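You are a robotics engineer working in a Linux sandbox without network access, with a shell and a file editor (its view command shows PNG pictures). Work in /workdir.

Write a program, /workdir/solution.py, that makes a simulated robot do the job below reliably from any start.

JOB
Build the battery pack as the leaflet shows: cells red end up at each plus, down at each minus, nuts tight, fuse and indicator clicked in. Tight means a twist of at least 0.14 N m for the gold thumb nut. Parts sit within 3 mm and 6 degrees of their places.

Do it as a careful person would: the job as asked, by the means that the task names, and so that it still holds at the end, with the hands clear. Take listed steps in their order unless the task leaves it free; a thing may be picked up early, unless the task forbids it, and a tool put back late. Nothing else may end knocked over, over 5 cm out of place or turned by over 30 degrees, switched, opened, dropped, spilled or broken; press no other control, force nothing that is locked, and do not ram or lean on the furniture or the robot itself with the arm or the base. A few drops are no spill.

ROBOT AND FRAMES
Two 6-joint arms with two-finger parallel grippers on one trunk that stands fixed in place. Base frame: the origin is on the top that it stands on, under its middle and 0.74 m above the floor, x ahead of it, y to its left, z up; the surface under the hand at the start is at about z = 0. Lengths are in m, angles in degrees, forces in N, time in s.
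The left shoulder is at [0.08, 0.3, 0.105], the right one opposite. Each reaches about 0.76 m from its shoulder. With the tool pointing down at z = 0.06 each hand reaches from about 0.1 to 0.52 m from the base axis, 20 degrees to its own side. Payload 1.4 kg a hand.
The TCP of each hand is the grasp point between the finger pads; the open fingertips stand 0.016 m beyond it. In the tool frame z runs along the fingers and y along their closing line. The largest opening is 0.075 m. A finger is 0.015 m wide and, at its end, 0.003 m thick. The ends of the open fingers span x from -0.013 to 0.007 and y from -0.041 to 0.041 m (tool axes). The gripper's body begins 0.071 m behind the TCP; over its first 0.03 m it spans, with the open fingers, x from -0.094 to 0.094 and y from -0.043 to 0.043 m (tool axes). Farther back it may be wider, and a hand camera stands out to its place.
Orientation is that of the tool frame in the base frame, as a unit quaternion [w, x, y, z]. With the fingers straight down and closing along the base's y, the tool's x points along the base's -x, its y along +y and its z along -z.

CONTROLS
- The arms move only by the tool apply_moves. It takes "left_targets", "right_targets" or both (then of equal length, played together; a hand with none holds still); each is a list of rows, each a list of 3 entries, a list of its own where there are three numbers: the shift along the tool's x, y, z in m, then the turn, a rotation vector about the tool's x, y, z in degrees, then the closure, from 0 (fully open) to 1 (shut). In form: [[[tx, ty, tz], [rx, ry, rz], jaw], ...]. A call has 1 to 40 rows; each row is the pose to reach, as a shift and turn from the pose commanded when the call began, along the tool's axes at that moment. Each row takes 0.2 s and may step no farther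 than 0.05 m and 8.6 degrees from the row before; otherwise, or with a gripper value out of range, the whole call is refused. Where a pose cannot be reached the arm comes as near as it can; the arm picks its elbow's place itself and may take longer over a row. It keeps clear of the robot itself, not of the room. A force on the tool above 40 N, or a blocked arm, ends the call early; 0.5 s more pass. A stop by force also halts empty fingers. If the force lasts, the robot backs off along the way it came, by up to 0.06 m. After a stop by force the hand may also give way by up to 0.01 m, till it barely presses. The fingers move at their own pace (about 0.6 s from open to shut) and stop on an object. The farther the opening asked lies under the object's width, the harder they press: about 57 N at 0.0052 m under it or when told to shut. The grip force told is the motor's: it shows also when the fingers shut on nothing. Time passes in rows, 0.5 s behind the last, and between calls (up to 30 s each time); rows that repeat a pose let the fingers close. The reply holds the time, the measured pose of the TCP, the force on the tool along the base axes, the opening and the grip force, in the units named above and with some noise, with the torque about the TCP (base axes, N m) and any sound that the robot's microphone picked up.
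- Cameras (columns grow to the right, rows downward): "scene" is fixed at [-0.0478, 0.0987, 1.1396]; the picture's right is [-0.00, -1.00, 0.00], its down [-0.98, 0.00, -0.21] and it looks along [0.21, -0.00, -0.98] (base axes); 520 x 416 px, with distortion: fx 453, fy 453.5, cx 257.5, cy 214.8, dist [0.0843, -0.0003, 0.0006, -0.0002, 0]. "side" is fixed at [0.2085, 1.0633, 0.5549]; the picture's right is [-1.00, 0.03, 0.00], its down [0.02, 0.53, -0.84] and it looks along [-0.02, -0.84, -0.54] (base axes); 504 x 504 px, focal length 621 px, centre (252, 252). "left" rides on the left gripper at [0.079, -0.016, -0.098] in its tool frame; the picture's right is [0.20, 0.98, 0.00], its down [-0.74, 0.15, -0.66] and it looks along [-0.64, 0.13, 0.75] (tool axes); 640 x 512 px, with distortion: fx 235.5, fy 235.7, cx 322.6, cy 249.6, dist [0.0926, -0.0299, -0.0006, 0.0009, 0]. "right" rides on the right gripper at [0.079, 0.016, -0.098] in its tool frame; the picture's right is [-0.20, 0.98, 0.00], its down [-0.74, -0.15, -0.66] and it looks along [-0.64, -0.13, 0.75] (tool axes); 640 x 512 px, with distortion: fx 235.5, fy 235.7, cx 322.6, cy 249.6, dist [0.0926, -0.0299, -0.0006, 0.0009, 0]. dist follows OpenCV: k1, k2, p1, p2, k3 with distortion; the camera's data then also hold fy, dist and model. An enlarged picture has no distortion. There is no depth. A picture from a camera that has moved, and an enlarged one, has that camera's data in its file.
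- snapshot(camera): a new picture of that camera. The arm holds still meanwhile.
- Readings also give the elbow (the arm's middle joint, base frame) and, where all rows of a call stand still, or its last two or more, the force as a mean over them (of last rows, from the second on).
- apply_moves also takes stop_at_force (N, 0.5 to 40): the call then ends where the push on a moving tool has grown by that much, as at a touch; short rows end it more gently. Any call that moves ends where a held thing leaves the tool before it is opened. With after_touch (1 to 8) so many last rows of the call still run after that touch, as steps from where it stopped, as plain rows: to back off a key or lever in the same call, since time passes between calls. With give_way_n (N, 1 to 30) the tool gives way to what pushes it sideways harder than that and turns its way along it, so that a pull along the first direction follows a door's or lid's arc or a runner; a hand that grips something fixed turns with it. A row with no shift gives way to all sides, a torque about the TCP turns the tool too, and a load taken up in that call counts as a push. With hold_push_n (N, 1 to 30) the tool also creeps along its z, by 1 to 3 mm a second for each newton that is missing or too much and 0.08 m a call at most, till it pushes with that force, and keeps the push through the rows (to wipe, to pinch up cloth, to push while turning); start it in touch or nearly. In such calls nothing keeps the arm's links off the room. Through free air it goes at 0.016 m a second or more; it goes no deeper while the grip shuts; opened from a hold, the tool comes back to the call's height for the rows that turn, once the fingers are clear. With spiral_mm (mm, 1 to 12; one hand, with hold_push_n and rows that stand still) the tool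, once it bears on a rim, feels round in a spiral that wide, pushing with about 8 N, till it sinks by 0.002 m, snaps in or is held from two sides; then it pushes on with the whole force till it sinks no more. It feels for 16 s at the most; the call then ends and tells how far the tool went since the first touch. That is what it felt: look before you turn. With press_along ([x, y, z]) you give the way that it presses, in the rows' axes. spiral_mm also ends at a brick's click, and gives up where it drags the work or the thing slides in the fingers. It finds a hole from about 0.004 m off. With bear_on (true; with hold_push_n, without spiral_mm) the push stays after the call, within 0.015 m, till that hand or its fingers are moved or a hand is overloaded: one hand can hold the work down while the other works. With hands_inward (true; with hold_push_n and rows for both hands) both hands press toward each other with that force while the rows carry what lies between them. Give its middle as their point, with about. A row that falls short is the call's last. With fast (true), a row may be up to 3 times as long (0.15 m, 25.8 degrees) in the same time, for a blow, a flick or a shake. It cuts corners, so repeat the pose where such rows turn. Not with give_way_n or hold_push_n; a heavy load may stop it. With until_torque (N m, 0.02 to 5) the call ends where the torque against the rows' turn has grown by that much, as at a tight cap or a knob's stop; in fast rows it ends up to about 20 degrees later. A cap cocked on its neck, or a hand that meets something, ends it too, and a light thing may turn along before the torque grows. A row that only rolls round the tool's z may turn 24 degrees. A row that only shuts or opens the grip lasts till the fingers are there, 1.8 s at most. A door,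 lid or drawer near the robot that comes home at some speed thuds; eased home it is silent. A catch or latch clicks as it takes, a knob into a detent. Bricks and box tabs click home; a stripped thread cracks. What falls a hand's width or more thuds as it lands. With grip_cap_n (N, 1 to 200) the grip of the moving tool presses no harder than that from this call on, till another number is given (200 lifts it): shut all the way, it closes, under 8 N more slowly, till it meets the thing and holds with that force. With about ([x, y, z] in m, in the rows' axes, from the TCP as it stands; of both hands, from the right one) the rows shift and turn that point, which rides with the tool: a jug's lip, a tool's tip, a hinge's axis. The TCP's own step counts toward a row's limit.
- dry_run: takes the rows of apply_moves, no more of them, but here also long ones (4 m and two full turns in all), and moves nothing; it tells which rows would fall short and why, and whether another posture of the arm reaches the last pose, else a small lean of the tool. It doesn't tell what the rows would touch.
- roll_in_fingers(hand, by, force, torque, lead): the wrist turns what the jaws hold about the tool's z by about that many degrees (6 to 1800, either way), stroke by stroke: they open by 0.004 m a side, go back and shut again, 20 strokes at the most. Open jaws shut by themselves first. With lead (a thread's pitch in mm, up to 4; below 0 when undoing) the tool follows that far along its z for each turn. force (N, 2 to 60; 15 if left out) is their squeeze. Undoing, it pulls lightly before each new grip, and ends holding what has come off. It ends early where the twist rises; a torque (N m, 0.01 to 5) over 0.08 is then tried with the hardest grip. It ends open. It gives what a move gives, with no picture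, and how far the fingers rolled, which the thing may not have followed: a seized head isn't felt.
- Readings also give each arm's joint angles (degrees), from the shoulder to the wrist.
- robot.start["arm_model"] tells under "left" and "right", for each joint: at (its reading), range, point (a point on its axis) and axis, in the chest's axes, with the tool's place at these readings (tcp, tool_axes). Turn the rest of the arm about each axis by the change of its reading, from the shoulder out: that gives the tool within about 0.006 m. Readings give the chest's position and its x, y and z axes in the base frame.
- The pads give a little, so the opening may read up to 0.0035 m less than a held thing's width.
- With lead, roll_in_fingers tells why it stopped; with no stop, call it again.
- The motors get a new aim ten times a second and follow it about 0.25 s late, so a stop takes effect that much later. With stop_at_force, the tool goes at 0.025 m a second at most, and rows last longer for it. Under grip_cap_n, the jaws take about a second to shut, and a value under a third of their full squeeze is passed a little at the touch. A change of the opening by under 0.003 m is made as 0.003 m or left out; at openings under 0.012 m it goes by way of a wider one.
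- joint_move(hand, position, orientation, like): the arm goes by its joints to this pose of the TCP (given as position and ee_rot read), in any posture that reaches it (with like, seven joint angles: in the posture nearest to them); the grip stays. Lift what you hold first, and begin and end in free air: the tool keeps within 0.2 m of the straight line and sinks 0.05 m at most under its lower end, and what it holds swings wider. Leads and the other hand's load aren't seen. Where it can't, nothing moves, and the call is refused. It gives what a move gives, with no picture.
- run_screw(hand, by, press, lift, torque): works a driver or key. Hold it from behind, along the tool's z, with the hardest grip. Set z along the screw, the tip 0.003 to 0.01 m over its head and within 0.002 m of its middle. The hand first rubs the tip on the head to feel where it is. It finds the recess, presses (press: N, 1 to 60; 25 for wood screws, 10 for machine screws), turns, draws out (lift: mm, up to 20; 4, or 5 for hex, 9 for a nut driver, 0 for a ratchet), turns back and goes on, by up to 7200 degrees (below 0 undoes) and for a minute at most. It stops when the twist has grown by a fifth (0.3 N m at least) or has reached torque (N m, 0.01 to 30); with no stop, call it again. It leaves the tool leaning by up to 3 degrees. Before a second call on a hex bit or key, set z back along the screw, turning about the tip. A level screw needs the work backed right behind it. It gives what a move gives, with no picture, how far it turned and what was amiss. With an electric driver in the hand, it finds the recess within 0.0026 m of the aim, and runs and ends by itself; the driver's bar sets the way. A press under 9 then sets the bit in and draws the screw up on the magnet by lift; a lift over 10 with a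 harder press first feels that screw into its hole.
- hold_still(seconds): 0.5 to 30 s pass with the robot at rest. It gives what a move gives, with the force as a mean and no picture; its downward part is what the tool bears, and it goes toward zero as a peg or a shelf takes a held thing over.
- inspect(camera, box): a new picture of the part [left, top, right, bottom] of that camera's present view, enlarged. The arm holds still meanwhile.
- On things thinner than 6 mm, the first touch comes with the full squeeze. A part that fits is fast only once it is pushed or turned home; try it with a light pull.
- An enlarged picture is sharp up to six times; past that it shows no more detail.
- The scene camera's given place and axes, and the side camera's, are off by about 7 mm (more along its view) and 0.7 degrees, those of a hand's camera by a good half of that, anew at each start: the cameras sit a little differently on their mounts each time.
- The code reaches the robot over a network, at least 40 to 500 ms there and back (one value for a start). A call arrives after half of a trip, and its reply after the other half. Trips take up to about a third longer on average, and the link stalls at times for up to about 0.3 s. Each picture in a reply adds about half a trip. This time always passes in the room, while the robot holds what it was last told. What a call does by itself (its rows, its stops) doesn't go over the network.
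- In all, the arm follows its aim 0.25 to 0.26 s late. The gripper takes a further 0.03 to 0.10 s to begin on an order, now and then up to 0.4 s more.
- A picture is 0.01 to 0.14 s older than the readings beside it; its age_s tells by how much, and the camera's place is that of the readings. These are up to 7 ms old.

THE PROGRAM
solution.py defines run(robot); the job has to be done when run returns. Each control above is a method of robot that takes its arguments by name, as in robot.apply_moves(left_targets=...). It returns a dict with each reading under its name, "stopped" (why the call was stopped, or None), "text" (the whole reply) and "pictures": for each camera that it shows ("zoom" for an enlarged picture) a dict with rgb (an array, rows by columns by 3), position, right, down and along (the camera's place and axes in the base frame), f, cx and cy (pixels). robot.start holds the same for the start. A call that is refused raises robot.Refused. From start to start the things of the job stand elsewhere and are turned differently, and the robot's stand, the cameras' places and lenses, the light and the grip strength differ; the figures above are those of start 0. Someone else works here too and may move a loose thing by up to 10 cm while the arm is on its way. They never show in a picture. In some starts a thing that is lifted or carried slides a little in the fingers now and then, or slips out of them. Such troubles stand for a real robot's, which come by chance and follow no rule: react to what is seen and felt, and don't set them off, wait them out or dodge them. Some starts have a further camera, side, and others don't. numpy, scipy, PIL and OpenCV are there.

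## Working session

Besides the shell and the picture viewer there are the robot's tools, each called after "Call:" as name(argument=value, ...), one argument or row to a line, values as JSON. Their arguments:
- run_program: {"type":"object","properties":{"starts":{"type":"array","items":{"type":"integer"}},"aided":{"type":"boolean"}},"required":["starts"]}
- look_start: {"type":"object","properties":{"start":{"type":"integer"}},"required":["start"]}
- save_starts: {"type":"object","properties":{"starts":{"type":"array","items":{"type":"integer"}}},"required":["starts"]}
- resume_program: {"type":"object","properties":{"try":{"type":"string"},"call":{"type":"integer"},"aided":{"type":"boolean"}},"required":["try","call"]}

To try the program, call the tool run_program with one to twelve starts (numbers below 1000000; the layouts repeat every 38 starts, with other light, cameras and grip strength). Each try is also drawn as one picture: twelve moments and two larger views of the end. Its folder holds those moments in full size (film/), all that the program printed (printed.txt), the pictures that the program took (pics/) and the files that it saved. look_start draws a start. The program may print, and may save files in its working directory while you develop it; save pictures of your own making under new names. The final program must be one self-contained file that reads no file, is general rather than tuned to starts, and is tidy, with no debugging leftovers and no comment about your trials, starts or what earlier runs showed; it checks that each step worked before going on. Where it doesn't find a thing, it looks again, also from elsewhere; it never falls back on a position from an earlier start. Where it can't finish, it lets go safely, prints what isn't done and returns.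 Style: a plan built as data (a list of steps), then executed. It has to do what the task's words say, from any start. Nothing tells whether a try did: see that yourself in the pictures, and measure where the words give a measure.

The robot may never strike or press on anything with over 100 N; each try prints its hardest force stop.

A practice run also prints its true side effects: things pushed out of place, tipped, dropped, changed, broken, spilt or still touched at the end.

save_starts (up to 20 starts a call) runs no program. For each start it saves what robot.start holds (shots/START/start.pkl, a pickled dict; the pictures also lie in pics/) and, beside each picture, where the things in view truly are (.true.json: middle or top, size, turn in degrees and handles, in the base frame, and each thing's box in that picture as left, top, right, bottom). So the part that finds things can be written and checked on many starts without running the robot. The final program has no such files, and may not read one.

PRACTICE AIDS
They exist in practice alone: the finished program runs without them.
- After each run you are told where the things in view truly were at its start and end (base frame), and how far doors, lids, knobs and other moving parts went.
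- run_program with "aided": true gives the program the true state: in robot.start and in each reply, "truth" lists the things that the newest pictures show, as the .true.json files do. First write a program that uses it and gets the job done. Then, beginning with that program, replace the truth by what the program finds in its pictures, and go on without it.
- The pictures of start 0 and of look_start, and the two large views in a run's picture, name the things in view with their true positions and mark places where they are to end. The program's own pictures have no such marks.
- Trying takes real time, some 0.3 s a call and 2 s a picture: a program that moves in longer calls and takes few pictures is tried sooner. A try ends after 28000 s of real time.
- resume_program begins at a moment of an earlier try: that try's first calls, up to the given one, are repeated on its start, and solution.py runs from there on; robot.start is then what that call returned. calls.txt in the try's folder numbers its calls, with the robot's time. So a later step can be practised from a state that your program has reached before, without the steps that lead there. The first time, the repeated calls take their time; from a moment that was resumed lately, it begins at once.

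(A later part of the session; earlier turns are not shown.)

```bash
cd /workdir; cat src/j_work.py src/e_arm.py
```

```text
from i_find import *

# -------------------------------------------------------------- the handwork

PARKED = np.array([-60.0, -32, 108, 80, 90, 0])
SEEN, HIDDEN, MISSING = "seen", "hidden", "missing"


class Moved(Trouble):
    """A thing is not quite where the plan took it to be."""


def doubts_about(thing):
    """How far a thing may have gone since it was last seen: a little, or more."""
    if isinstance(thing.parent, Arm):
        A = adjoint(inv(thing.T) @ pose((0, 0, 0.008)))
        return [A @ spread_of(*sizes) @ A.T for sizes in (((1.2, 0.4, 1.2), (1, 2, 1)), ((4, 0.6, 4), (2, 10, 2)))]
    R = thing.pose[:3, :3]
    yaw = 0.01 if thing.kind.round and abs(R[2, 2]) > 0.9 else 1
    if thing.step:
        return [spread_of(0.3, (0.3, 0.3, 0.2 * yaw), R), spread_of((0.7, 0.7, 3), (2, 2, 0.5 * yaw), R)]
    return [spread_of((1.5, 1.5, 0.3), (0.3, 0.3, 1.5 * yaw), R), spread_of((10, 10, 1.5), (1.5, 1.5, 12 * yaw), R)]


def box_round(points, margin):
    return np.vstack([points + margin, points - margin])


class Hands:
    """Takes parts up, passes them on and puts them down, looking at each stage."""

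    def __init__(self, bench, eyes):
        self.bench, self.eyes = bench, eyes

    def look(self, arm, things, points=None, untouched=()):
        """Measure things with a hand's camera, and tell for each whether it is seen, hidden or missing."""
        view = self.eyes.close_up(arm.side, corners_of(things) if points is None else points, 0.014)
        found = []
        for thing in things:
            bodies = [thing, thing.parent] if thing.step and thing.shape.radius > LARGE else [thing]
            doubts = [(body, doubts_about(body)[k]) for k in range(1 if thing in untouched else 2) for body in bodies]
            fit = self.eyes.measure(view, thing, doubts)
            found.append(HIDDEN if fit.count < 25 else SEEN if fit.score >= GOOD_FIT else MISSING)
        return found

    def park(self, arm):
        if np.abs(arm.q - PARKED).max() > 6:
            self.bench.travel(arm, PARKED)

    def go(self, arm, T, opening=None):
        q = arm.readings_for(T)
        if arm.chain.room(q) < 0.3:
            raise Moved(f"the {arm.side} arm doesn't reach")
        self.bench.travel(arm, q, opening)

    def visit(self, arm, things, unlike=()):
        """Take an arm to where its camera sees things well; False if there is no such place."""
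        for _ in range(3):
            try:
                self.bench.travel(arm, self.eyes.vantage(arm, things, unlike))
                return True
            except Trouble:
                self.back_off(arm)
        return False

    def back_off(self, arm):
        """Draw a hand straight back from whatever it is close to."""
        for _ in range(3):
            aims = [arm.pose, raised(arm.pose, 0.025), backed(arm.pose, 0.025)]
            q = arm.readings_for(np.array(aims))
            room = self.bench.own_room(arm, q, arm.opening) + [0.001, 0.002, 0] - (arm.chain.room(q) < [-9, 0.5, 0.5])
            if room[0] > 0.012 or room.argmax() == 0:
                return
            arm.glide(aims[room.argmax()], 0.006)

    def sight(self, arm, thing):
        """Look at the part that a hand is about to take, till it is seen to keep still."""
        first = before = carry(thing.pose, thing.shape.corners)
        for _ in range(6):
            found = self.look(arm, [thing])[0]
            if found != SEEN:
                break
            now = carry(thing.pose, thing.shape.corners)
            if np.linalg.norm(now - first, axis=1).max() > 0.014:
                raise Moved(f"the {thing.kind.name} lies a little elsewhere")
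            if np.linalg.norm(now - before, axis=1).max() < 0.002:
                return
            before = now
        if not isinstance(thing.parent, Arm):
            self.bench.lose(thing)
        raise Trouble(f"the {thing.kind.name} is not where it was")

    def grasp(self, hold, thing, away, way):
        """Come in on a part from so far away, and shut the fingers on it."""
        arm = hold.arm

        def tool(distance):
            return away(thing.pose @ hold.grasp, distance)

        self.go(arm, tool(way), hold.opening)
        self.sight(arm, thing)
        arm.glide(tool(0.02), 0.008)
        arm.settle(tool(0.02), within=0.001, tries=2)
        self.sight(arm, thing)
        arm.glide(tool(0), 0.005)
        arm.settle(tool(0), within=0.0009, tries=3)
        arm.set_jaws(0, grip_cap_n=15 if hold.grip.rough else 200)
        if not (arm.width > 0.007 if hold.grip.rough else -0.0045 < arm.width - hold.grip.width < 0.003):
            width = in_mm(arm.width)
            arm.set_jaws(hold.opening)
            arm.glide(away(arm.pose, way), 0.008)
            thing.examined = False
            thing.loosen(doubts_about(thing)[1])
            raise Trouble(f"the fingers shut to {width} mm on the {thing.kind.name}")
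        pads, meant = pose((0, 0, 0.016 - hold.grip.depth)), inv(hold.grasp)
        slip = offset(pads, inv(arm.pose) @ thing.pose @ hold.grasp @ pads) * [1, 0, 1, 0, 1, 0]
        T = nudge(pads, slip) @ inv(pads) @ meant
        A = adjoint(inv(T) @ pads)
        thing.reset(T, A @ spread_of((0.7, 0.3, 0.7), (1, 1.5, 1)) @ A.T, arm)
        arm.held, arm.grip = thing, copy.copy(hold.grip)
        if hold.grip.rough:
            arm.grip.width = arm.width

    def check_grip(self, arm):
        thing = arm.held
        if arm.width < arm.grip.width - 0.006:
            self.bench.lose(thing)
            raise Trouble(f"the {thing.kind.name} has slipped out")

    def check_held(self, arm):
        self.check_grip(arm)
        if not arm.grip.rough:
            self.look(arm, [arm.held])

    def release(self, arm, parent=None):
        arm.held.attach(parent)
        arm.held = None
        arm.set_jaws(arm.grip.width + JAW_SPARE)

    def take(self, hold, thing):
        arm = hold.arm
        self.park(self.bench.other(arm))
        self.grasp(hold, thing, raised, HOVER)
        arm.glide(raised(arm.pose, HOVER), 0.006)
        self.check_held(arm)

    def stand(self, hold, thing):
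        """Put a held part down on the table."""
        arm, place = hold.arm, hold.place @ hold.twin
        self.park(self.bench.other(arm))
        self.go(arm, raised(hold.tool, HOVER))
        self.check_held(arm)
        tool = place @ inv(thing.T)
        arm.glide(raised(tool, 0.008), 0.008)
        arm.settle(raised(tool, 0.008), within=0.001, tries=2)
        arm.glide(raised(tool, -0.005), 0.003)
        self.release(arm)
        thing.reset(shifted(place, (thing.pose - place)[:3, 3] * [1, 1, 0]), 2 * doubts_about(thing)[0])
        arm.glide(raised(arm.pose, HOVER), 0.006)
        if arm.grip.rough:
            thing.examined = False
            raise Moved(f"the {thing.kind.name} was moved to where it can be gripped")
        self.sight(arm, thing)

    def put_away(self, arm):
        """Stand a held part on a free spot."""
        thing = arm.held
        planner, node = Planner(self.bench, thing), (arm, arm.grip_now())
        hold = planner.on_table(node, node)[1]
        if hold is None:
            raise Trouble(f"there is no place to put the {thing.kind.name} down")
        self.stand(hold, thing)

    def pass_on(self, give, take, thing):
        """Pass a held part to the other hand."""
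        giver, taker = give.arm, take.arm
        self.park(taker)
        self.go(giver, give.tool)
        self.check_held(giver)
        self.grasp(take, thing, backed, AIR_BACK)
        giver.held = None
        giver.set_jaws(give.opening)
        giver.glide(backed(giver.pose, AIR_BACK), 0.008)
        self.check_held(taker)

    def fetch(self, things, seat, lift):
        """Bring one of the things into a hold from which it can be seated; gives that hold and the thing."""
        for _ in range(12):
            holds, thing = self.first_chain(things, seat, lift)
            things = [thing]
            if not isinstance(thing.parent, Arm):
                self.take(holds[0], thing)
            elif len(holds) == 2:
                return holds[1], thing
            elif holds[1].in_air:
                self.pass_on(holds[1], holds[2], thing)
            else:
                self.stand(holds[1], thing)
        raise Trouble(f"the {things[0].kind.name} does not come into a good grip")

    def first_chain(self, things, seat, lift):
        """The holds for the first of the things that can be brought to the seat, if need be close by the robot itself."""
        for self.bench.berth, thing in itertools.product(BERTHS, things):
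            try:
                return Planner(self.bench, thing).chain(seat, lift), thing
            except Trouble as trouble:
                failure = trouble
        raise failure
from d_belief import *

# -------------------------------------------------------------------- arms

ROW_SHIFT, ROW_TURN, ROWS_PER_CALL = 0.045, 8.2, 40
LINK_RADII = [0.042, 0.036, 0.034]
STIFFNESS = np.array([80, 80, 80, 10, 10, 10])


class Trouble(Exception):
    """A step did not go as it should."""


class Slipped(Trouble):
    """What the fingers held has left them."""


class Arm(Linkage):
    limbs_at = limbs_shape = None

    def __init__(self, robot, belief, side):
        start = robot.start
        super().__init__(belief, Chain(start["arm_model"][side], np.array(start["chest position"])))
        self.robot, self.side = robot, side
        self.camera = Body(belief, CAMERA_MOUNTS[side], spread_of(4.0, 0.45), self)
        self.held, self.grip = None, None
        self.trim = np.zeros(6)
        self.barred = []
        self.read(start)
        self.aim, self.aim_known = self.chain.tool(self.q), False
        self.jaw = float(np.clip(1 - self.width / FULL_OPENING, 0, 1))

    def read(self, reply):
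        w, x, y, z = reply[self.side + "_ee_rot"]
        T = pose(reply[self.side + "_position"], Rotation.from_quat([x, y, z, w]).as_matrix())
        self.moved_to(self.chain.solve(T))
        self.width = reply[self.side + "_gripper_width"]
        self.force = np.array(reply[self.side + "_force"], float)
        self.torque = np.array(reply[self.side + "_torque"], float)
        self.reply = reply

    @property
    def opening(self):
        return int(round(self.width / MM))

    def grip_now(self):
        """The grip on the held part, as it was last seen."""
        return Grip(inv(self.held.T), self.grip.width, self.grip.depth, self.grip.cost, self.grip.rough)

    def limbs(self):
        """The upper arm, forearm and wrist as a shape in the base frame."""
        if self.limbs_at is not self.q:
            joints = self.posture(self.q)[0]
            ball = np.vstack([ring(0, 0, 0, 1, 6), ring(0, 0, 0.8, 0.6, 3), ring(0, 0, -0.8, 0.6, 3, 60)])
            self.limbs_at, self.limbs_shape = self.q, Shape(
                Solid(np.vstack([a + r * ball, b + r * ball]) / MM, "none") for a, b, r in zip(joints, joints[1:], LINK_RADII))
        return self.limbs_shape

    def rows(self, aims):
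        back = inv(self.aim)
        return [[D[:3, 3].tolist(), np.degrees(vec_of(D[:3, :3])).tolist(), self.jaw] for D in (back @ T for T in aims)]

    def follow(self, aims, **options):
        """Command the motors through poses, one a row."""
        aims = list(aims)
        while aims:
            count = 1
            while count < min(len(aims), ROWS_PER_CALL) and gap(self.aim, aims[count])[1] < 150:
                count += 1
            reply = self.robot.apply_moves(**{self.side + "_targets": self.rows(aims[:count])}, **options)
            self.read(reply)
            self.aim, aims = aims[count - 1], aims[count:]
            short = [text for key, text in reply.items() if "out of reach" in key]
            if short:
                self.barred.append(self.q)
            if reply["stopped"] or short:
                self.aim, self.aim_known = self.chain.tool(self.q + self.trim * bool(short)), False
                why = reply["stopped"] or short[0]
                raise (Slipped if "left the tool" in why else Trouble)(f"the {self.side} arm was stopped: {why}")

    def take_aim(self):
        """In free air: make sure of the pose that the motors aim at."""
        if not self.aim_known:
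            limits = self.chain.limits
            q = np.clip(self.q, limits[:, 0] + 1, limits[:, 1] - 1)
            T = self.chain.tool(q)
            x, y, z, w = Rotation.from_matrix(T[:3, :3]).as_quat()
            self.read(self.robot.joint_move(hand=self.side, position=T[:3, 3].tolist(), orientation=[w, x, y, z],
                                            like=self.reply[self.side + "_joint angles"]))
            self.aim, self.aim_known, self.trim = T, True, np.zeros(6)

    def aim_for(self, T):
        limits = self.chain.limits
        return self.chain.tool(np.clip(self.readings_for(T) + self.trim, limits[:, 0] + 0.3, limits[:, 1] - 0.3))

    def line(self, aim, step):
        far, turn = gap(self.aim, aim)
        count = max(math.ceil(far / step), math.ceil(turn / min(ROW_TURN, 400 * step + 1)), 1)
        return [blend(self.aim, aim, (k + 1) / count) for k in range(count)]

    def glide(self, T, step=0.012):
        """Move the tool straight to the true pose T, by that step a row."""
        self.follow(self.line(self.aim_for(T), step))

    def miss(self, T, points):
        """How far points that ride with the tool are from where they would be at T, mostly sideways."""
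        return float(np.linalg.norm((carry(self.pose, points) - carry(T, points)) * [1, 1, 0.6], axis=1).max())

    def settle(self, T, points=((0, 0, 0.01),), within=0.0005, tries=5):
        """Lean on the joints' friction till the tool is at T."""
        for _ in range(tries):
            if self.miss(T, points) < within:
                break
            self.trim = np.clip(self.trim + 0.8 * (self.readings_for(T) - self.q), -2.5, 2.5)
            self.glide(T)
        return self.miss(T, points)

    def steer(self, here, T):
        """Go on to T, making up for how far the tool is from where it should be now."""
        self.trim = np.clip(self.trim + 0.7 * (self.readings_for(here) - self.q), -2.5, 2.5)
        self.glide(T, 0.003)

    def lean(self, q, point, force):
        """How far beyond the readings q the soft joints must aim for a point of the tool to press straight down with a force."""
        places = self.chain.tool(np.vstack([q, q + 1e-3 * np.eye(6)]))[:, :3] @ np.r_[point, 1]
        return np.degrees((places[1:] - places[0]) / math.radians(1e-3) @ (-force * Z) / STIFFNESS)

    def bear_down(self, T, point, force):
        aim = self.chain.tool(self.readings_for(T) + self.lean(self.q, point, force))
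        self.follow(self.line(aim, 0.004) + [aim])

    def set_jaws(self, opening, **options):
        self.jaw = float(np.clip(1 - opening / FULL_OPENING, 0, 1))
        self.follow([self.aim], **options)

    def rest(self, seconds=0.5):
        self.read(self.robot.hold_still(seconds=seconds))
```

```bash
cd /workdir; cat src/f_bench.py src/d_belief.py
```

```text
from scipy import ndimage

from e_arm import *

# --------------------------------------------- the bench: room and routes

FAR, ALOOF = 0.03, 0.045
JOINT_ROOM = 2.0
BERTHS = (0.009, 0.003, -0.003)
UPPER_ARM_RADII = np.array([46, 44, 40, 38, 36, 36, 36]) * MM
POLE = Shape([turned(0, 0, [(0, 45), (95, 45)], "none", 10),
              Solid(np.vstack([ring(0, 0, 90, 28, 8), ring(-190, 0, 620, 28, 8)]), "none")])
TURRET = Shape([Solid(np.vstack([oblong(-9, 0, 0, 58, 248), oblong(0, 0, 61, 84, 180)]), "none"), block(0, 0, 0, 5, 76, 204, "none"),
                turned(0, 0, [(0, 42), (105, 58), (140, 42)], "none", 12)])

GRID = 0.01
GROUND = np.stack(np.meshgrid(np.arange(0, 0.8, GRID), np.arange(-1, 1, GRID), [0.0], indexing="ij"), -1)[:, :, 0]


class Terrain:
    """Heights over the ground's grid, as one obstacle."""

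    def __init__(self, heights):
        free = heights[..., None] < np.arange(GRID / 2, 0.5, GRID)
        self.field = ndimage.distance_transform_edt(free, GRID) - GRID / 2
        self.half = np.array(free.shape) * GRID / 2
        self.middle = GROUND[0, 0] + self.half

    def distance(self, points, far):
        cells = ((points - GROUND[0, 0]) / GRID + [0.5, 0.5, 0]).astype(int)
        return np.minimum(self.field[tuple(np.clip(cells, 0, np.array(self.field.shape) - 1).T)], far)


def backdrop(foot):
    """The heights of a slope, like a leaflet's, that begins so far ahead."""
    return np.clip((GROUND[..., 0] - foot) * 1.63, 0, 0.27)


def ball_chain(joints, count=(7, 7, 3)):
    """Balls along an arm's upper arm, forearm and wrist: their middles and radii."""
    middles = [joints[..., k:k + 1, :] + np.linspace(0, 1, n)[:, None] * (joints[..., k + 1:k + 2, :] - joints[..., k:k + 1, :])
               for k, n in enumerate(count)]
    return np.concatenate(middles, -2), np.repeat(LINK_RADII, count)


def nearest(points, radii, obstacles):
    """For each batch of balls (first axis), its least room from the obstacles, up to FAR."""
    room = np.full(len(points), FAR)
    low, high = points.min(1), points.max(1)
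    reach = FAR + float(np.max(radii))
    for shape, T in obstacles:
        middle, half = carry(T, shape.middle), np.abs(T[:3, :3]) @ shape.half + reach
        near = ((low < middle + half) & (high > middle - half)).all(1)
        if near.any():
            d = shape.distance(carry(inv(T), points[near].reshape(-1, 3)), reach).reshape(-1, points.shape[1])
            room[near] = np.minimum(room[near], (d - radii).min(1))
    return room


def from_balls(points, radii, middles, sizes):
    d2 = (points ** 2).sum(-1)[..., None] - 2 * points @ np.swapaxes(middles, -1, -2) + (middles ** 2).sum(-1)[..., None, :]
    return ((np.sqrt(np.maximum(d2, 0)) - sizes).min(-1) - radii).min(-1)


def spread_over(T, points):
    return points @ np.swapaxes(T[:, :3, :3], 1, 2) + T[:, None, :3, 3]


class Bench:
    """The arms, the things round them, and the room between them."""

    def __init__(self, robot):
        self.robot = robot
        self.belief = Belief()
        self.arms = [Arm(robot, self.belief, side) for side in ("left", "right")]
        self.things, self.lost = [], {}
        self.clutter = Terrain(np.maximum(backdrop(0.4), 0.085 * (GROUND[..., 0] > 0.05)))
        self.bare = np.zeros(GROUND.shape[:2], bool)
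        self.berth = BERTHS[0]
        self.rng = np.random.default_rng(0)

    def other(self, arm):
        return self.arms[arm is self.arms[0]]

    def add(self, kind, T, spread):
        """A thing is found: a new one, or one that was lost."""
        for thing in self.lost:
            if thing.kind is kind:
                thing.reset(T, spread)
                self.things += [thing] + self.lost.pop(thing)
                return thing
        self.things.append(Thing(self.belief, kind, T, spread))
        return self.things[-1]

    def lose(self, thing):
        """Forget where a thing is; what is fitted to the base goes with it."""
        for arm in self.arms:
            if arm.held is thing:
                arm.held = None
        thing.step, thing.examined = None, False
        self.lost[thing] = self.pack()[1:] if thing.kind is BASE else []
        self.things = [other for other in self.things if other is not thing and other not in self.lost[thing]]

    def pack(self):
        return self.all_of(BASE) + [thing for thing in self.things if thing.step]

    def all_of(self, kind):
        return [thing for thing in self.things if thing.kind is kind]

    def feet(self):
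        return [(TURRET, arm.ends(arm.faults)[0] @ pose(arm.chain.foot)) for arm in self.arms]

    def obstacles(self, without=()):
        return [(POLE, pose()), (self.clutter, pose())] + [(thing.shape, thing.pose) for thing in self.things if thing not in without]

    def self_room(self, arm, q, skin):
        """The room between points on a tool and its own arm, as the robot reckons it from the readings q."""
        joints, T = arm.chain.links(q)
        points = spread_over(T, skin)
        return np.minimum(nearest(points, self.berth, [(TURRET, pose(arm.chain.foot))]),
                          from_balls(points[:, ::2], self.berth, ball_chain(joints)[0][:, :7], UPPER_ARM_RADII))

    def room(self, arm, q, opening, obstacles, load=None, mate=None):
        """The least room (m) round an arm at each of the readings q.

        load is the kind and pose of a part in its tool, mate the other arm's readings and opening."""
        q = np.atleast_2d(q)
        joints, T = arm.posture(q)
        skin, margins = hand_skin(arm.side, opening)
        if load is not None:
            skin = np.vstack([skin, carry(load[1], load[0].skin)])
            margins = np.r_[margins, np.zeros(len(load[0].skin))]
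        points = spread_over(T, skin)
        balls, radii = ball_chain(joints)
        rooms = [(points[..., 2] - margins).min(1), nearest(points, self.berth - 0.004, self.feet()), self.self_room(arm, q, skin)]
        rooms += [(np.abs(q - barred).max(1) - 7) * MM for barred in arm.barred]
        if mate is not None:
            other = self.other(arm)
            its_joints, its_tool = other.posture(mate[0])
            obstacles = obstacles + [(hand_shape(other.side, mate[1]), its_tool)]
            its_balls, its_skin = ball_chain(its_joints)[0], carry(its_tool, hand_skin(other.side, mate[1])[0][::4])
            aloof = np.minimum(np.arange(len(radii)) * ALOOF / 4, ALOOF)
            rooms += [from_balls(points[:, ::4], 0, its_balls, radii + aloof), from_balls(balls, radii + aloof, its_skin, np.zeros(1)),
                      from_balls(balls, radii + ALOOF / 2, its_balls, radii)]
        rooms += [nearest(points, margins, obstacles), nearest(balls[:, 3:], radii[3:] + 0.006, obstacles)]
        return np.min(rooms, 0)

    def own_room(self, arm, q, opening):
        load = None if arm.held is None else (arm.held.kind, arm.held.T)
        other = self.other(arm)
        return self.room(arm, q, opening, self.obstacles([arm.held]), load, (other.q, other.opening))

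    def free_spots(self, kind):
        """Places on the bare table where a part may be stood."""
        spots = GROUND[1::2, 1::2][ndimage.binary_erosion(self.bare, iterations=3)[1::2, 1::2]]
        spots = spots[(spots[:, 0] > 0.1) & (spots[:, 0] < 0.47)]
        room = nearest(spots[:, None] + 0.004 * Z, np.array([kind.shape.half[:2].max() + 0.02]), self.obstacles() + self.feet())
        return spots[room > 0.02][:, :2]

    def leg(self, arm, a, b):
        """Readings at short steps from a to b."""
        T = arm.chain.tool(np.linspace(a, b, 5))
        length = sum(max(far / 0.012, turn / 4.0) for far, turn in map(gap, T, T[1:]))
        return np.linspace(a, b, math.ceil(length) + 2)

    def routes(self, arm, start, goal):
        """Chains of readings from start to goal, the plain ones first."""
        def raised(q, by):
            return q + by * np.array([0, -1, 0.12, 0.25, 0, 0])

        lifts = (0, 3, 7, 12, 20, 30)
        for a, b in sorted(((a, b) for a in lifts for b in lifts), key=lambda ab: sum(ab) + 0.3 * abs(ab[0] - ab[1])):
            yield [start, raised(start, a), raised(goal, b), goal]
        for _ in range(250):
            a, b = self.rng.choice(lifts, 2)
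            via = start + self.rng.uniform(0.2, 0.8, 6) * (goal - start)
            via[1:4] = self.rng.uniform([-45, 70, 30], [15, 125, 85])
            first, last = (raised(q, by) + self.rng.normal(0, by / 4, 6) for q, by in ((start, a), (goal, b)))
            yield [start, first, via, last, goal]

    def route(self, arm, goal, opening, wanted=0.016):
        """Readings from here to the goal that keep clear of everything, and the room at each."""
        ends = np.array([arm.q, goal])
        tips, rooms = arm.chain.tool(ends), self.own_room(arm, ends, opening)
        legs, limits = {}, arm.chain.limits

        def slack(a, b):
            key = a.tobytes() + b.tobytes()
            if key not in legs:
                q = self.leg(arm, a, b)
                T, room = arm.chain.tool(q), self.own_room(arm, q, opening)
                way = np.linalg.norm(
                    (T[:, None, :3] - tips[:, :3]) * [0.04, 0.04, 0.04, 1], axis=(2, 3))
                need = np.minimum((np.minimum(rooms, wanted) - 0.0015 + 0.15 * way).min(1), wanted)
                legs[key] = (q, room, (room - need).min())
            return legs[key]

        best = (-np.inf, None)
        for chain in self.routes(arm, arm.q, goal):
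            chain[1:-1] = [np.clip(q, limits[:, 0] + JOINT_ROOM, limits[:, 1] - JOINT_ROOM) if np.abs(q - end).max() > 1e-9 else end
                           for q, end in zip(chain[1:-1], [chain[0]] * (len(chain) - 3) + [chain[-1]])]
            pairs = [(a, b) for a, b in zip(chain, chain[1:]) if a is not b]
            least = np.inf
            for a, b in sorted(pairs, key=lambda ab: np.abs(ab[0] - ab[1]).max()):
                least = min(least, slack(a, b)[2])
                if least <= best[0]:
                    break
            else:
                best = (least, [slack(a, b) for a, b in pairs])
                if least >= 0:
                    break
        if best[0] < -0.007:
            raise Trouble(f"no clear way for the {arm.side} arm")
        return best[1]

    def travel(self, arm, goal, opening=None):
        """Take an arm to the readings goal by a clear way, slowly where there is little room."""
        arm.take_aim()
        wide = arm.opening if opening is None else int(round(opening / MM))
        aims = [arm.aim]
        legs = self.route(arm, goal, max(wide, arm.opening) if arm.held is None and wide < arm.opening - 25 else wide)
        for q, room, _ in legs:
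            T = arm.chain.tool(q)
            pace = np.clip(1.6 * np.minimum(room[1:], room[:-1]), 0.012, ROW_SHIFT)
            rows = np.r_[0, np.cumsum([max(far / step, turn / min(ROW_TURN, 350 * step))
                                       for (far, turn), step in zip(map(gap, T, T[1:]), pace)])]
            share = np.interp(np.linspace(0, rows[-1], math.ceil(rows[-1] + 1e-6) + 1), rows, np.linspace(0, 1, len(q)))
            for s in share[1:]:
                aim = arm.chain.tool(q[0] + s * (q[-1] - q[0]))
                far, turn = gap(aims[-1], aim)
                aims += ([blend(aims[-1], aim, 0.5)] if far > 0.049 or turn > 8.5 else []) + [aim]
        if opening is not None:
            arm.jaw = float(np.clip(1 - opening / FULL_OPENING, 0, 1))
        arm.trim = np.zeros(6)
        arm.follow(aims[1:])
from c_parts import *

# ------------------------------------------- what is known, and how well

class Frame:
    """A pose, and how each unknown of the belief nudges it."""

    def __init__(self, T, J):
        self.T, self.J = T, J

    def __matmul__(self, other):
        return Frame(self.T @ other.T, adjoint(inv(other.T)) @ self.J + other.J)

    def inverse(self):
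        return Frame(inv(self.T), -adjoint(self.T) @ self.J)


class Belief:
    """One Kalman filter over the arms' faults and the poses of cameras and things."""

    def __init__(self):
        self.P = np.zeros((0, 0))
        self.members = []

    def join(self, member, spread):
        first = len(self.P)
        self.P = block_diag(self.P, spread)
        self.members.append(member)
        return slice(first, len(self.P))

    def spread(self, frame):
        return frame.J @ self.P @ frame.J.T

    def fade(self, place, kept, fresh):
        self.P[place] *= kept
        self.P[:, place] *= kept
        self.P[place, place] += fresh

    def surprise(self, frame, fit):
        """How many standard deviations a fit would drag the belief."""
        S = self.spread(frame)
        y = np.linalg.solve(np.eye(6) + fit.information @ S, fit.pull - fit.information @ offset(fit.T, frame.T))
        return math.sqrt(max(y @ S @ y, 0))

    def learn(self, relation, fit):
        """Take in a fit of the frame that relation() gives."""
        total = np.zeros(len(self.P))
        for _ in range(3):
            frame = relation()
            PJ = self.P @ frame.J.T
            gain = PJ @ np.linalg.inv(np.eye(6) + fit.information @ frame.J @ PJ)
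            step = gain @ (fit.pull - fit.information @ (offset(fit.T, frame.T) - frame.J @ total)) - total
            for member in self.members:
                member.correct(step[member.place])
            total += step
        self.P -= gain @ fit.information @ PJ.T
        self.P = (self.P + self.P.T) / 2


class Body:
    """Something with an uncertain pose, on the table or riding on a parent."""

    def __init__(self, belief, T, spread, parent=None):
        self.belief, self.T, self.parent = belief, T, parent
        self.place = belief.join(self, spread)

    @property
    def pose(self):
        return self.T if self.parent is None else self.parent.pose @ self.T

    def frame(self):
        J = np.zeros((6, len(self.belief.P)))
        J[:, self.place] = np.eye(6)
        return Frame(self.T, J) if self.parent is None else self.parent.frame() @ Frame(self.T, J)

    def correct(self, step):
        self.T = nudge(self.T, step)

    def loosen(self, spread):
        self.belief.fade(self.place, 1.0, spread)

    def reset(self, T, spread, parent=None):
        self.T, self.parent = T, parent
        self.belief.fade(self.place, 0.0, spread)

    def attach(self, parent):
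        """Ride on another parent from now on, keeping what is known."""
        own = self.frame() if parent is None else parent.frame().inverse() @ self.frame()
        A = np.eye(len(self.belief.P))
        A[self.place] = own.J
        self.belief.P = A @ self.belief.P @ A.T
        self.T, self.parent = own.T, parent


class Thing(Body):
    """A thing on the bench; step is the step of the plan by which it was fitted, if it is."""

    def __init__(self, belief, kind, T, spread, parent=None):
        super().__init__(belief, T, spread, parent)
        self.kind, self.shape = kind, kind.shape
        self.step, self.examined = None, False


class Linkage:
    """Where an arm's tool truly is, for what its motors read."""

    MOUNT, ZERO, SAG, PLAY, TIP, SLACK = (slice(k, k + 6) for k in range(0, 36, 6))
    SLACK_SPREAD = spread_of(0.35, 0.1)
    PLAY_WIDTH = 0.16

    def __init__(self, belief, chain):
        self.belief, self.chain = belief, chain
        self.faults = np.zeros(36)
        self.faults[self.SAG] = [0, 0.02, 0.02, 0.4, 0.4, 0.2]
        self.faults[self.PLAY][0] = 0.15
        joints = np.r_[2, 1.5, 2, 2.5, 2, 2, 0, 0.06, 0.08, 0.4, 0.4, 0.4, 0.08, 0.04, 0.04, 0.06, 0.08, 0.1]
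        self.place = belief.join(self, block_diag(spread_of((12, 12, 8), 1.0), np.diag(joints ** 2),
                                                  spread_of(2.0, 0.4), self.SLACK_SPREAD))
        self.q, self.lag = None, np.zeros(6)

    def correct(self, step):
        self.faults += step

    def moved_to(self, q):
        """Follow a new reading: the gears' play trails the motion, and what no fault explains changes with it."""
        if self.q is not None:
            self.lag = np.clip(self.lag + (q - self.q) / self.PLAY_WIDTH, -1, 1)
            way = np.abs(q - self.q).max()
            kept = math.exp(-way / 40 - min(way, 0.3) / 6)
            self.faults[self.SLACK] *= kept
            self.belief.fade(slice(self.place.stop - 6, self.place.stop), kept, (1 - kept ** 2) * self.SLACK_SPREAD)
        self.q = q

    def ends(self, faults):
        """The true poses of the arm's foot and of the tool on its flange."""
        def step(v):
            return pose(v[..., :3], Rotation.from_rotvec(v[..., 3:]).as_matrix())

        foot = pose(self.chain.foot)
        return foot @ step(faults[..., self.MOUNT]) @ inv(foot), step(faults[..., self.TIP] + faults[..., self.SLACK])

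    def bend(self, q, faults, lag):
        return faults[..., self.ZERO] + faults[..., self.SAG] * self.chain.loads(q) - faults[..., self.PLAY] * lag

    def posture(self, q, faults=None):
        """The true joint places and tool pose for readings."""
        faults = self.faults if faults is None else faults
        mount, tip = self.ends(faults)
        joints, T = self.chain.links(q + self.bend(q, faults, self.lag))
        return joints @ np.swapaxes(mount[..., :3, :3], -1, -2) + mount[..., None, :3, 3], mount @ T @ tip

    def readings_for(self, T):
        """The readings at which the tool is truly at the poses T."""
        mount, tip = self.ends(self.faults)
        true = self.chain.solve(inv(mount) @ T @ inv(tip))
        q = true - self.bend(true - self.faults[self.ZERO], self.faults, self.lag)
        q = true - self.bend(q, self.faults, self.lag)
        lag = np.where(np.abs(q - self.q) > 0.04, np.sign(q - self.q), self.lag)
        return q + self.faults[self.PLAY] * (lag - self.lag)

    @property
    def pose(self):
        return self.posture(self.q)[1]

    def frame(self):
        T = self.pose
        D = inv(T) @ self.posture(self.q, self.faults + 1e-6 * np.eye(36))[1]
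        J = np.zeros((6, len(self.belief.P)))
        J[:, self.place] = np.c_[D[:, :3, 3], D[:, 2, 1], D[:, 0, 2], D[:, 1, 0]].T / 1e-6
        return Frame(T, J)
```

```bash
cd /workdir; cat src/c_parts.py src/h_plan.py
```

```text
from functools import lru_cache

from b_sight import *

# ------------------------------------------------------ the parts (mm)

POCKETS = [-57.5, -34.5, -11.5, 11.5, 34.5, 57.5]
STUDS = [-82.0, 82.0]
PLATE_TOP, POCKET_RIM, POST_TOP, STUD_TOP = 8.0, 22.0, 48.0, 92.0
CELL_LENGTH, BRIDGE_HEIGHT = 65.0, 10.0
FUSE_X, FUSE_PINS, INDICATOR_X, INDICATOR_PLUG = -36.0, 7.0, 30.0, 6.0
FULL_OPENING = 0.075


def at(x, y, z, R=np.eye(3)):
    return pose(np.array([x, y, z]) * MM, R)


def plus_sign(x, y, z, length, width):
    a, b = length / 2, width / 2
    return [[x + i, y + j, z] for i, j in ((a, b), (b, b), (b, a), (-b, a), (-b, b), (-a, b),
                                           (-a, -b), (-b, -b), (-b, -a), (b, -a), (b, -b), (a, -b))]


class Grip:
    """A way to hold a part: the tool's pose in the part's frame, and the width between the pads.

    A rough grip isn't square to the part, and serves only to move it to another spot."""

    def __init__(self, T, width, depth, cost=0.0, rough=False):
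        self.T, self.width, self.depth, self.cost, self.rough = T, width, depth, cost, rough


def pinch(point, yaw, tilt, width, cost=0.0, depth=8.0):
    """The grip at a point of a part, with the fingertips so deep beyond it."""
    return Grip(at(*point, rot(Z, yaw) @ rot(Y, tilt) @ DOWN) @ at(0, 0, depth - 16), width * MM, depth * MM, cost)


class Kind:
    """A sort of thing: its shape, the turns that leave it the same, how it can be held and how it can lie."""

    def __init__(self, name, shape, same_after=360, grips=(), lying=((X, 0),)):
        self.name, self.shape, self.grips = name, shape, list(grips)
        self.round = same_after < 90
        self.twins = spin(Z, np.arange(0, 360, same_after))
        self.skin = np.vstack([solid.skin(0.006) for solid in shape.solids]) if grips else None
        self.rests = []
        for axis, deg in lying:
            R = rot(axis, deg)
            self.rests.append(pose(-np.r_[(R @ shape.middle)[:2], (shape.corners @ R[2]).min()], R))


def base_kind():
    solids = [block(0, 0, 2.1, PLATE_TOP - 0.1, 196, 68, "dark", 5, 0.7),
              block(0, 0, PLATE_TOP, POCKET_RIM, 139.8, 27.7, "any"),
              block(-88, -22, PLATE_TOP, 17.8, 15.7, 15.7, "red", 1.5, 0.5)]
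    for x in STUDS:
        solids += [turned(x, 0, [(PLATE_TOP, 6), (POST_TOP, 6)], "gold", 6),
                   turned(x, 0, [(POST_TOP, 3), (STUD_TOP - 2, 3), (STUD_TOP, 1.9)], "any", 16)]
    mouths = [ring(x, 0, POCKET_RIM, 10.6) for x in POCKETS]
    marks = [Mark(mouth, "dark") for mouth in mouths]
    marks += [Mark(ring(x, 0, PLATE_TOP + 0.1, 5), "bright", mouth) for x, mouth in zip(POCKETS, mouths)]
    marks += [Mark(plus_sign(x, -24, PLATE_TOP, 12.4, 3.15), "red") for x in POCKETS[::2]]
    marks += [Mark(oblong(x, -24, PLATE_TOP, 12.4, 3.2), "bright") for x in POCKETS[1::2]]
    return Kind("base", Shape(solids, marks + [Mark(ring(-88, -22, 17.9, 3.5), "bright")]))


def cell_kind():
    shape = Shape([turned(0, 0, [(0, 8.2), (0.8, 9), (52, 9)], "teal", 32),
                   turned(0, 0, [(52, 9.03), (64.2, 9.03), (CELL_LENGTH, 8.2)], "red", 32)],
                  [Mark(ring(0, 0, CELL_LENGTH, 3.95), "any")])
    grips = [pinch((0, 0, z), 0, axial + tilt, 18, abs(tilt) / 30)
             for z, axial in ((57.5, 0), (7.5, 180)) for tilt in (0, 15, -15, 30, -30, 45, -45)]
    grips += [pinch((0, 0, 32.5), 0, tilt, 18, 0.5 + abs(abs(tilt) - 90) / 60)
              for tilt in (90, -90, 60, -60, 120, -120)]
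    return Kind("cell", shape, 15, grips, [(X, 0), (X, 180), (X, 90)])


def bar_grips(yaws, tilts):
    return [pinch((x, 0, 5.5), yaw, tilt, 30, abs(x) / 50 + abs(90 - abs(90 - abs(tilt))) / 30, 4.0 - 2.5 * abs(math.sin(math.radians(tilt))))
            for x in (0, -25, 25, -45, 45, -72, 72) for yaw in yaws for tilt in tilts]


BAR_TILTS = (0, 15, -15, 30, -30, 45, -45, 60)


def spacer_kind():
    holes = [(x, 9.85) for x in POCKETS] + [(x, 3.9) for x in STUDS]
    marks = [Mark(ring(x, 0, 0, r), "hole", ring(x, 0, 7.3, r)) for x, r in holes]
    return Kind("spacer", Shape([block(0, 0, 0, 8, 184, 30, "yellow", 4.2, 0.5)], marks), 180, bar_grips([0], BAR_TILTS))


def bridge_kind():
    top = BRIDGE_HEIGHT
    solids = [block(0, 0, 0, top, 184, 30, "any", 4, 0.4), block(-64, 0, 0, top + 0.1, 15.7, 30.1, "red")]
    marks = [Mark(ring(x, 0, top - 0.8, 3.6), "dark") for x in STUDS]
    marks += [Mark(oblong(FUSE_X + dx, 0, top - 0.8, 6.4, 2.1), "dark") for dx in (-6, 6)]
    marks += [Mark(oblong(INDICATOR_X, 5, top - 0.8, 12.4, 5.3), "dark")]
    grips = bar_grips([0, 180], BAR_TILTS + (180, 150, -150))
    return Kind("bridge", Shape(solids, marks), 360, grips, [(X, 0), (X, 180)])


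def nut_kind():
    shape = Shape([turned(0, 0, [(4.5, 10.26), (13, 10.26)], "gold"), turned(0, 0, [(0, 6.5), (4.5, 6.5)], "gold")],
                  [Mark(ring(0, 0, 13, 4.0), "any")])
    grips = [pinch((0, 0, 8.5), 0, axial + tilt, 20.8, abs(tilt) / 15, 5 - abs(tilt) / 15)
             for axial in (0, 180) for tilt in (0, 10, -10, 20, -20, 30, -30, 45, -45)]
    grips += [pinch((0, 0, 8.5), 0, tilt, 20.8, 4, 2) for tilt in (65, -65, 90, -90, 115, -115)]
    return Kind("nut", shape, 15, grips, [(X, 0), (X, 180), (X, 90), (X, 50)])


def fuse_kind():
    solids = [block(0, 0, FUSE_PINS, 21.5, 23.8, 8.4, "orange"), block(0, 0, 21.5, 24, 25.6, 9.5, "orange")]
    solids += [Solid(np.vstack([oblong(x, 0, FUSE_PINS, 5, 1.8), oblong(x, 0, 0.8, 5, 1.8), oblong(x, 0, 0, 3.4, 0.9)]),
                     "any") for x in (-6, 6)]
    grips = [pinch((0, 0, 15), 90, sign * tilt, 24.5, abs(tilt) / 45, 6 if tilt < 30 else -0.5 if sign < 0 else 0.5)
             for tilt in (0, 20, 40, 47, 55, 62, 70, 80, 90, 100, 112, 125) for sign in (1, -1) if tilt or sign > 0]
    return Kind("fuse", Shape(solids), 180, grips, [(X, 88), (Y, 90), (X, 180)])


def indicator_kind():
    plug = Solid(np.vstack([oblong(0, 5, INDICATOR_PLUG, 12, 4.9), oblong(0, 5, 0.8, 12, 4.9), oblong(0, 5, 0, 11, 4)]), "dark")
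    solids = [block(0, 0, INDICATOR_PLUG + 0.2, 20, 36, 21.9, "blue", 2, 0.6), plug]
    marks = [Mark(oblong(0, 2.2, 20.2, 30, 13), "dark"), Mark(ring(12, -7.4, 20.6, 2.0), "bright")]
    grips = [pinch((0, 0, 14), yaw, tilt, 36, abs(90 - abs(90 - abs(tilt))) / 30, 5 - 3 * abs(math.sin(math.radians(tilt))))
             for yaw in (90, -90) for tilt in (0, 15, -15, 30, -30, 45, -45, 60, -60, 90, -90, 135, -135, 180)]
    return Kind("indicator", Shape(solids, marks), 360, grips, [(X, 23), (X, 180), (X, 90), (X, -90)])


def leaflet_kind():
    def patch(left, right, low, high, cue):
        return Mark(on_leaflet(oblong((left + right) / 2, (low + high) / 2, 0, right - left, high - low)), cue)

    sheet = patch(-210, 210, 0, 297, "any")
    stand = Solid(np.vstack([sheet.outline / MM, [[-210, 200, 0], [210, 200, 0]]]), "none")
    return Kind("leaflet", Shape([stand], [sheet, patch(8, 193, 12.7, 76, "dark"), patch(111, 146, 33.1, 54.3, "any"),
                                           patch(54, 78.5, 38.6, 49.3, "orange"), patch(34, 47, 30, 59, "red")]))


def on_leaflet(points):
    """Points on the leaflet's sloping sheet, from their places across it and up it."""
    return np.asarray(points, float) @ rot(X, 58.5).T


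LEAFLET = leaflet_kind()
TRAY = Kind("cell tray", Shape([block(0, 0, 0, 16, 144, 88, "none", 3)], [Mark(oblong(0, 0, 16, 144, 88, 3), "bright")]), 180)
HOLDER = Kind("fuse holder", Shape([block(0, 0, 0, 10, 96, 32, "dark", 2)]), 180)
REST = Kind("rest", Shape([block(0, 0, 0, 6, 132, 104, "none")] + [block(x, 0, 0, 16, 16, 104, "none") for x in (-58, 58)]), 180)
BASE, CELL, SPACER, BRIDGE = base_kind(), cell_kind(), spacer_kind(), bridge_kind()
NUT, FUSE, INDICATOR = nut_kind(), fuse_kind(), indicator_kind()

# A finger's cross-sections: z, its far x, its near x, its thickness.
FINGER = [(16.4, -4.5, 6.5, 3.1), (-10, -30, 6.5, 6.85), (-42, -56, 7, 18.4), (-62, -90, 8, 26)]
CAMERA_MOUNTS = {"left": at(78.65, -16.25, -97.55, rot_of(np.radians([-34.37, -27.96, 74.69]))),
                 "right": at(78.6, 16.3, -98.45, rot_of(np.radians([-29.50, -36.25, 96.79])))}


@lru_cache(maxsize=None)
def hand_shape(side, opening):
    """The gripper in its tool frame for an opening in mm: fingertips first, then finger blades, then the rest."""
    def section(sign, z, far, near, thick):
        y = opening / 2 + 0.035 * (16 - max(z, -42))
        return [[far, sign * y, z], [near, sign * y, z], [near, sign * (y + thick), z], [far + thick, sign * (y + thick), z]]

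    solids = [Solid(section(sign, *upper) + section(sign, *lower), "dark" if k < 2 else "none")
              for k, (upper, lower) in enumerate(zip(FINGER, FINGER[1:])) for sign in (-1, 1)]
    y = CAMERA_MOUNTS[side][1, 3] / MM
    return Shape(solids + [block(-44, 0, -90, -62, 104, max(86, opening + 52), "none"),
                           turned(-44, 0, [(-170, 32), (-90, 32)], "none", 12), block(-82, 0, -112, -88, 28, 40, "none"),
                           block(80, y, -118, -92, 26, 26, "none"), block(28, y / 2, -128, -106, 84, 30, "none")])


@lru_cache(maxsize=None)
def hand_skin(side, opening):
    """Points on the gripper, and the room that each should be given."""
    sizes = [(3.5, 0.0)] * 2 + [(7, 1.5)] * 2 + [(13, 5.0)] * 7
    skins = [(solid.skin(spacing * MM), room * MM) for solid, (spacing, room) in zip(hand_shape(side, opening).solids, sizes)]
    return np.vstack([p for p, _ in skins]), np.concatenate([np.full(len(p), room) for p, room in skins])
import heapq
import itertools

from g_eyes import *

# ------------------------------------------------- which hand holds it how

JAW_SPARE = 0.016
HOVER, AIR_BACK = 0.035, 0.04
EXCHANGE_COST = 5.0


def in_mm(length):
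    return int(round(length / MM))


def strain(room):
    """The cost of coming so near a joint's limit (degrees)."""
    return np.where(room > JOINT_ROOM, np.maximum(9 - room, 0) ** 2 / 25 + 0.2 / (1 + np.abs(room) / 10), np.inf)


def crowding(room):
    """The cost of having so little room (m)."""
    return np.where(room > -0.0012, (np.maximum(0.005 - room, 0) / 0.003) ** 2, np.inf)


def backed(T, way):
    return T @ pose((0, 0, -way))


def raised(T, way):
    return shifted(T, way * Z)


class Hold:
    """An arm's grip on a part that is at a place; grasp is the tool's pose in the part's frame."""

    def __init__(self, arm, grip, place, twin, cost):
        self.arm, self.grip, self.place, self.twin, self.cost = arm, grip, place, twin, cost
        self.grasp = twin @ grip.T
        self.tool = place @ self.grasp
        self.opening = grip.width + JAW_SPARE
        self.in_air = False


class Planner:
    """Finds the holds by which a part gets from where it is to its seat, changing hands or grips if it must."""

    def __init__(self, bench, thing):
        self.bench, self.thing, self.kind = bench, thing, thing.kind
        self.obstacles = bench.obstacles([thing])
        self.banks, self.tables = {}, {}

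    def strains(self, arm, grip, places, away, way):
        """For each place and twin of the part, the strain of holding it there and going so far away."""
        tools = places[:, None] @ self.kind.twins @ grip.T
        cost = np.full(tools.shape[:2], np.inf)
        near = arm.chain.room(arm.chain.solve(tools)) > -7
        near[:, 1:] &= not grip.rough
        if near.any():
            q = arm.readings_for(np.stack([tools[near], away(tools[near], way)]))
            cost[near] = strain(arm.chain.room(q).min(0)) + np.abs(q[0, :, 5]) / 600
        return cost

    def crowded(self, hold, lift):
        """The cost of the want of room to take a part up from a place, or to put it there."""
        arm, room = hold.arm, self.bench.room
        q = arm.readings_for(np.array([raised(hold.tool, h) for h in (0, 0.012, 0.026, lift)]))
        least = room(arm, q, in_mm(hold.opening), self.obstacles + [(self.kind.shape, hold.place)]).min()
        if least > -0.0012:
            least = min(least, room(arm, q[:1], in_mm(hold.grip.width), self.obstacles)[0],
                        room(arm, q[-1:], in_mm(hold.grip.width), self.obstacles, (self.kind, inv(hold.grasp)))[0] + 0.003)
        return float(crowding(least))

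    def hold_at(self, arm, grip, place, lift):
        """The best of an arm's holds with one grip at a place."""
        cost = self.strains(arm, grip, place[None], raised, lift)[0]
        best = None
        for k in np.argsort(cost):
            if cost[k] >= (best.cost if best else np.inf):
                break
            hold = Hold(arm, grip, place, self.kind.twins[k], cost[k])
            hold.cost += self.crowded(hold, lift)
            if hold.cost < (best.cost if best else np.inf):
                best = hold
        return best

    def bank(self, where):
        """Places at which the part may change hands."""
        if where not in self.banks:
            rng = self.bench.rng
            if where == "air":
                count = 12000 // len(self.kind.twins) + 600
                middles = rng.uniform([0.16, -0.14, 0.11], [0.42, 0.14, 0.26], (count, 3))
                places = pose(middles, Rotation.random(count, rng).as_matrix()) @ pose(-self.kind.shape.middle)
            else:
                rest = min(self.kind.rests, key=lambda rest: angle(rest[2, :3], self.thing.pose[2, :3]))
                if self.kind is CELL and abs(rest[2, 2]) < 0.5:
                    rest = self.kind.rests[0]
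                yaws = [0] if self.kind.round else range(0, 360 // len(self.kind.twins), 20)
                places = np.array([flat(x, y, 0, yaw) @ rest for x, y in self.bench.free_spots(self.kind) for yaw in yaws])
            self.banks[where] = places.reshape(-1, 4, 4)
        return self.banks[where]

    def table(self, where, arm, grip):
        key = (where, arm, grip)
        if key not in self.tables:
            away, way = (backed, AIR_BACK) if where == "air" else (raised, HOVER)
            self.tables[key] = self.strains(arm, grip, self.bank(where), away, way)
        return self.tables[key]

    def on_table(self, giver, taker):
        """The holds for standing the part on a free spot and taking it anew."""
        cost = self.table("table", *giver).min(1, initial=np.inf) + self.table("table", *taker).min(1, initial=np.inf)
        best = (np.inf, None, None)
        for k in np.argsort(cost)[:6]:
            if cost[k] + 0.3 < best[0]:
                put = self.hold_at(*giver, self.bank("table")[k], HOVER)
                take = put and self.hold_at(*taker, self.bank("table")[k], HOVER)
                if take and put.cost + take.cost < best[0]:
                    best = (put.cost + take.cost, put, take)
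        return best

    def hands_apart(self, giver, taker):
        """For each twin of the taker's grip, the cost of the want of room between the hands and round the part."""
        (first, held), (second, grip) = giver, taker
        tools = self.kind.twins @ grip.T
        least = np.inf
        for shut, wide in ((held.width, grip.width + JAW_SPARE), (held.width + JAW_SPARE, grip.width)):
            skin, margins = hand_skin(second.side, in_mm(wide))
            others = [(hand_shape(first.side, in_mm(shut)), held.T)] + [(self.kind.shape, pose())] * (wide > grip.width)
            least = np.minimum(least, nearest(spread_over(tools, skin), margins, others) - 0.002)
        return crowding(least)

    def in_air(self, giver, taker):
        """The holds for passing the part from hand to hand."""
        best = (np.inf, None, None)
        apart = self.hands_apart(giver, taker)
        if np.isinf(apart).all():
            return best
        twins, count = self.kind.twins, len(self.kind.twins)
        gives, takes = self.table("air", *giver), self.table("air", *taker)
        useful = np.flatnonzero(np.isfinite(gives.min(1) + takes.min(1)))
        cost = gives[useful, :, None] + takes[useful, None, :] + apart[(np.arange(count) - np.arange(count)[:, None]) % count]
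        cost += 4 * self.bank("air")[useful, 2, 3][:, None, None]
        pairs = cost.reshape(len(useful), count * count)
        for k in np.argsort(pairs.min(1))[:12]:
            i, j = divmod(pairs[k].argmin(), count)
            if pairs[k].min() + 0.3 < best[0]:
                place = self.bank("air")[useful[k]] @ twins[i]
                give, take = Hold(*giver, place, twins[0], 0), Hold(*taker, place, twins[(j - i) % count], 0)
                total = pairs[k].min() + self.crowded_in_air(give, take)
                best = min(best, (total, give, take), key=lambda option: option[0])
        return best

    def crowded_in_air(self, give, take):
        q = [hold.arm.readings_for(np.array([hold.tool, backed(hold.tool, AIR_BACK)])) for hold in (give, take)]
        least = np.inf
        for hold, own, mate, theirs in ((give, q[0], take, q[1]), (take, q[1], give, q[0])):
            wide, load = in_mm(hold.opening), (self.kind, inv(hold.grasp))
            least = min(least, self.bench.room(hold.arm, own, wide, self.obstacles, load).min() - 0.012,
                        self.bench.room(hold.arm, own, wide, [], None, (theirs[0], in_mm(mate.grip.width))).min())
        return float(crowding(least))

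    def rough_grips(self):
        """Grips from all round on a small part as it lies."""
        corners = carry(self.thing.pose, self.kind.shape.corners)
        middle, low = carry(self.thing.pose, self.kind.shape.middle), corners[:, 2].min()
        for yaw, tilt in itertools.product(range(0, 360, 15), (0, 15, -15, 30, -30, -45, -60)):
            across = (corners - middle) @ rot(Z, yaw)[:, 1]
            grip = pinch(np.r_[middle[:2], low + 0.006] / MM, yaw, tilt, 2 * np.abs(across).max() / MM, depth=2.5 - abs(tilt) / 30)
            if grip.width < FULL_OPENING - JAW_SPARE:
                yield Grip(inv(self.thing.pose) @ grip.T, grip.width, grip.depth, abs(tilt) / 30 + grip.width / 0.01, rough=True)

    def first_holds(self, grips):
        holds = (self.hold_at(arm, grip, self.thing.pose, HOVER) for grip in grips for arm in self.bench.arms)
        return [hold for hold in holds if hold]

    def chain(self, seat, lift):
        """The cheapest holds, in turn, from where the part is to the seat: taken, then given up and taken anew, then seated."""
        arms, thing = self.bench.arms, self.thing
        holder = thing.parent if isinstance(thing.parent, Arm) else None
        nodes = [(arm, grip) for arm in arms for grip in self.kind.grips]
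        if holder:
            starts = [Hold(holder, holder.grip_now(), thing.pose, np.eye(4), 0.0)]
        else:
            starts = self.first_holds(self.kind.grips) or sorted(
                self.first_holds(self.rough_grips()), key=lambda hold: hold.cost + hold.grip.cost)[:6]
        last = nodes + [(holder, starts[0].grip)] if holder and not holder.grip.rough else nodes
        ends = {node: self.hold_at(*node, seat, lift) for node in last}
        ends = {node: hold for node, hold in ends.items() if hold}
        if not starts or not ends:
            raise Trouble(f"no hand can {'seat' if starts else 'take'} the {self.kind.name}")
        least = min(hold.cost + node[1].cost for node, hold in ends.items())

        def to_go(node):
            return min(ends[node].cost if node in ends else np.inf, EXCHANGE_COST + least)

        order = itertools.count()
        queue = [(hold.cost + hold.grip.cost + to_go((hold.arm, hold.grip)), next(order), hold.cost + hold.grip.cost, [hold], None)
                 for hold in starts]
        heapq.heapify(queue)
        reached, tried, best = set(), 0, (np.inf, None)
        while queue and queue[0][0] + tried / 60 < best[0] and tried < 1500:
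            _, _, cost, holds, coming = heapq.heappop(queue)
            node = (holds[-1].arm, holds[-1].grip)
            if coming is None and node not in reached:
                reached.add(node)
                if node in ends and cost + ends[node].cost < best[0]:
                    best = (cost + ends[node].cost, holds + [ends[node]])
                for other in nodes if len(holds) < 7 else ():
                    for way in (self.in_air,) * (other[0] is not node[0] and not node[1].rough) + (self.on_table,):
                        rough = cost + EXCHANGE_COST + other[1].cost + 0.5
                        heapq.heappush(queue, (rough + to_go(other), next(order), cost, holds, (way, other)))
            elif coming is not None and coming[1] not in reached:
                way, other = coming
                extra, give, take = way(node, other)
                tried += 1
                if take:
                    give.in_air = way == self.in_air
                    cost += EXCHANGE_COST + other[1].cost + extra
                    heapq.heappush(queue, (cost + to_go(other), next(order), cost, holds + [give, take], None))
        self.tried = tried
        if best[1] is None:
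            raise Trouble(f"no way was found to bring the {self.kind.name} to its seat")
        self.total = best[0]
        return best[1]
```

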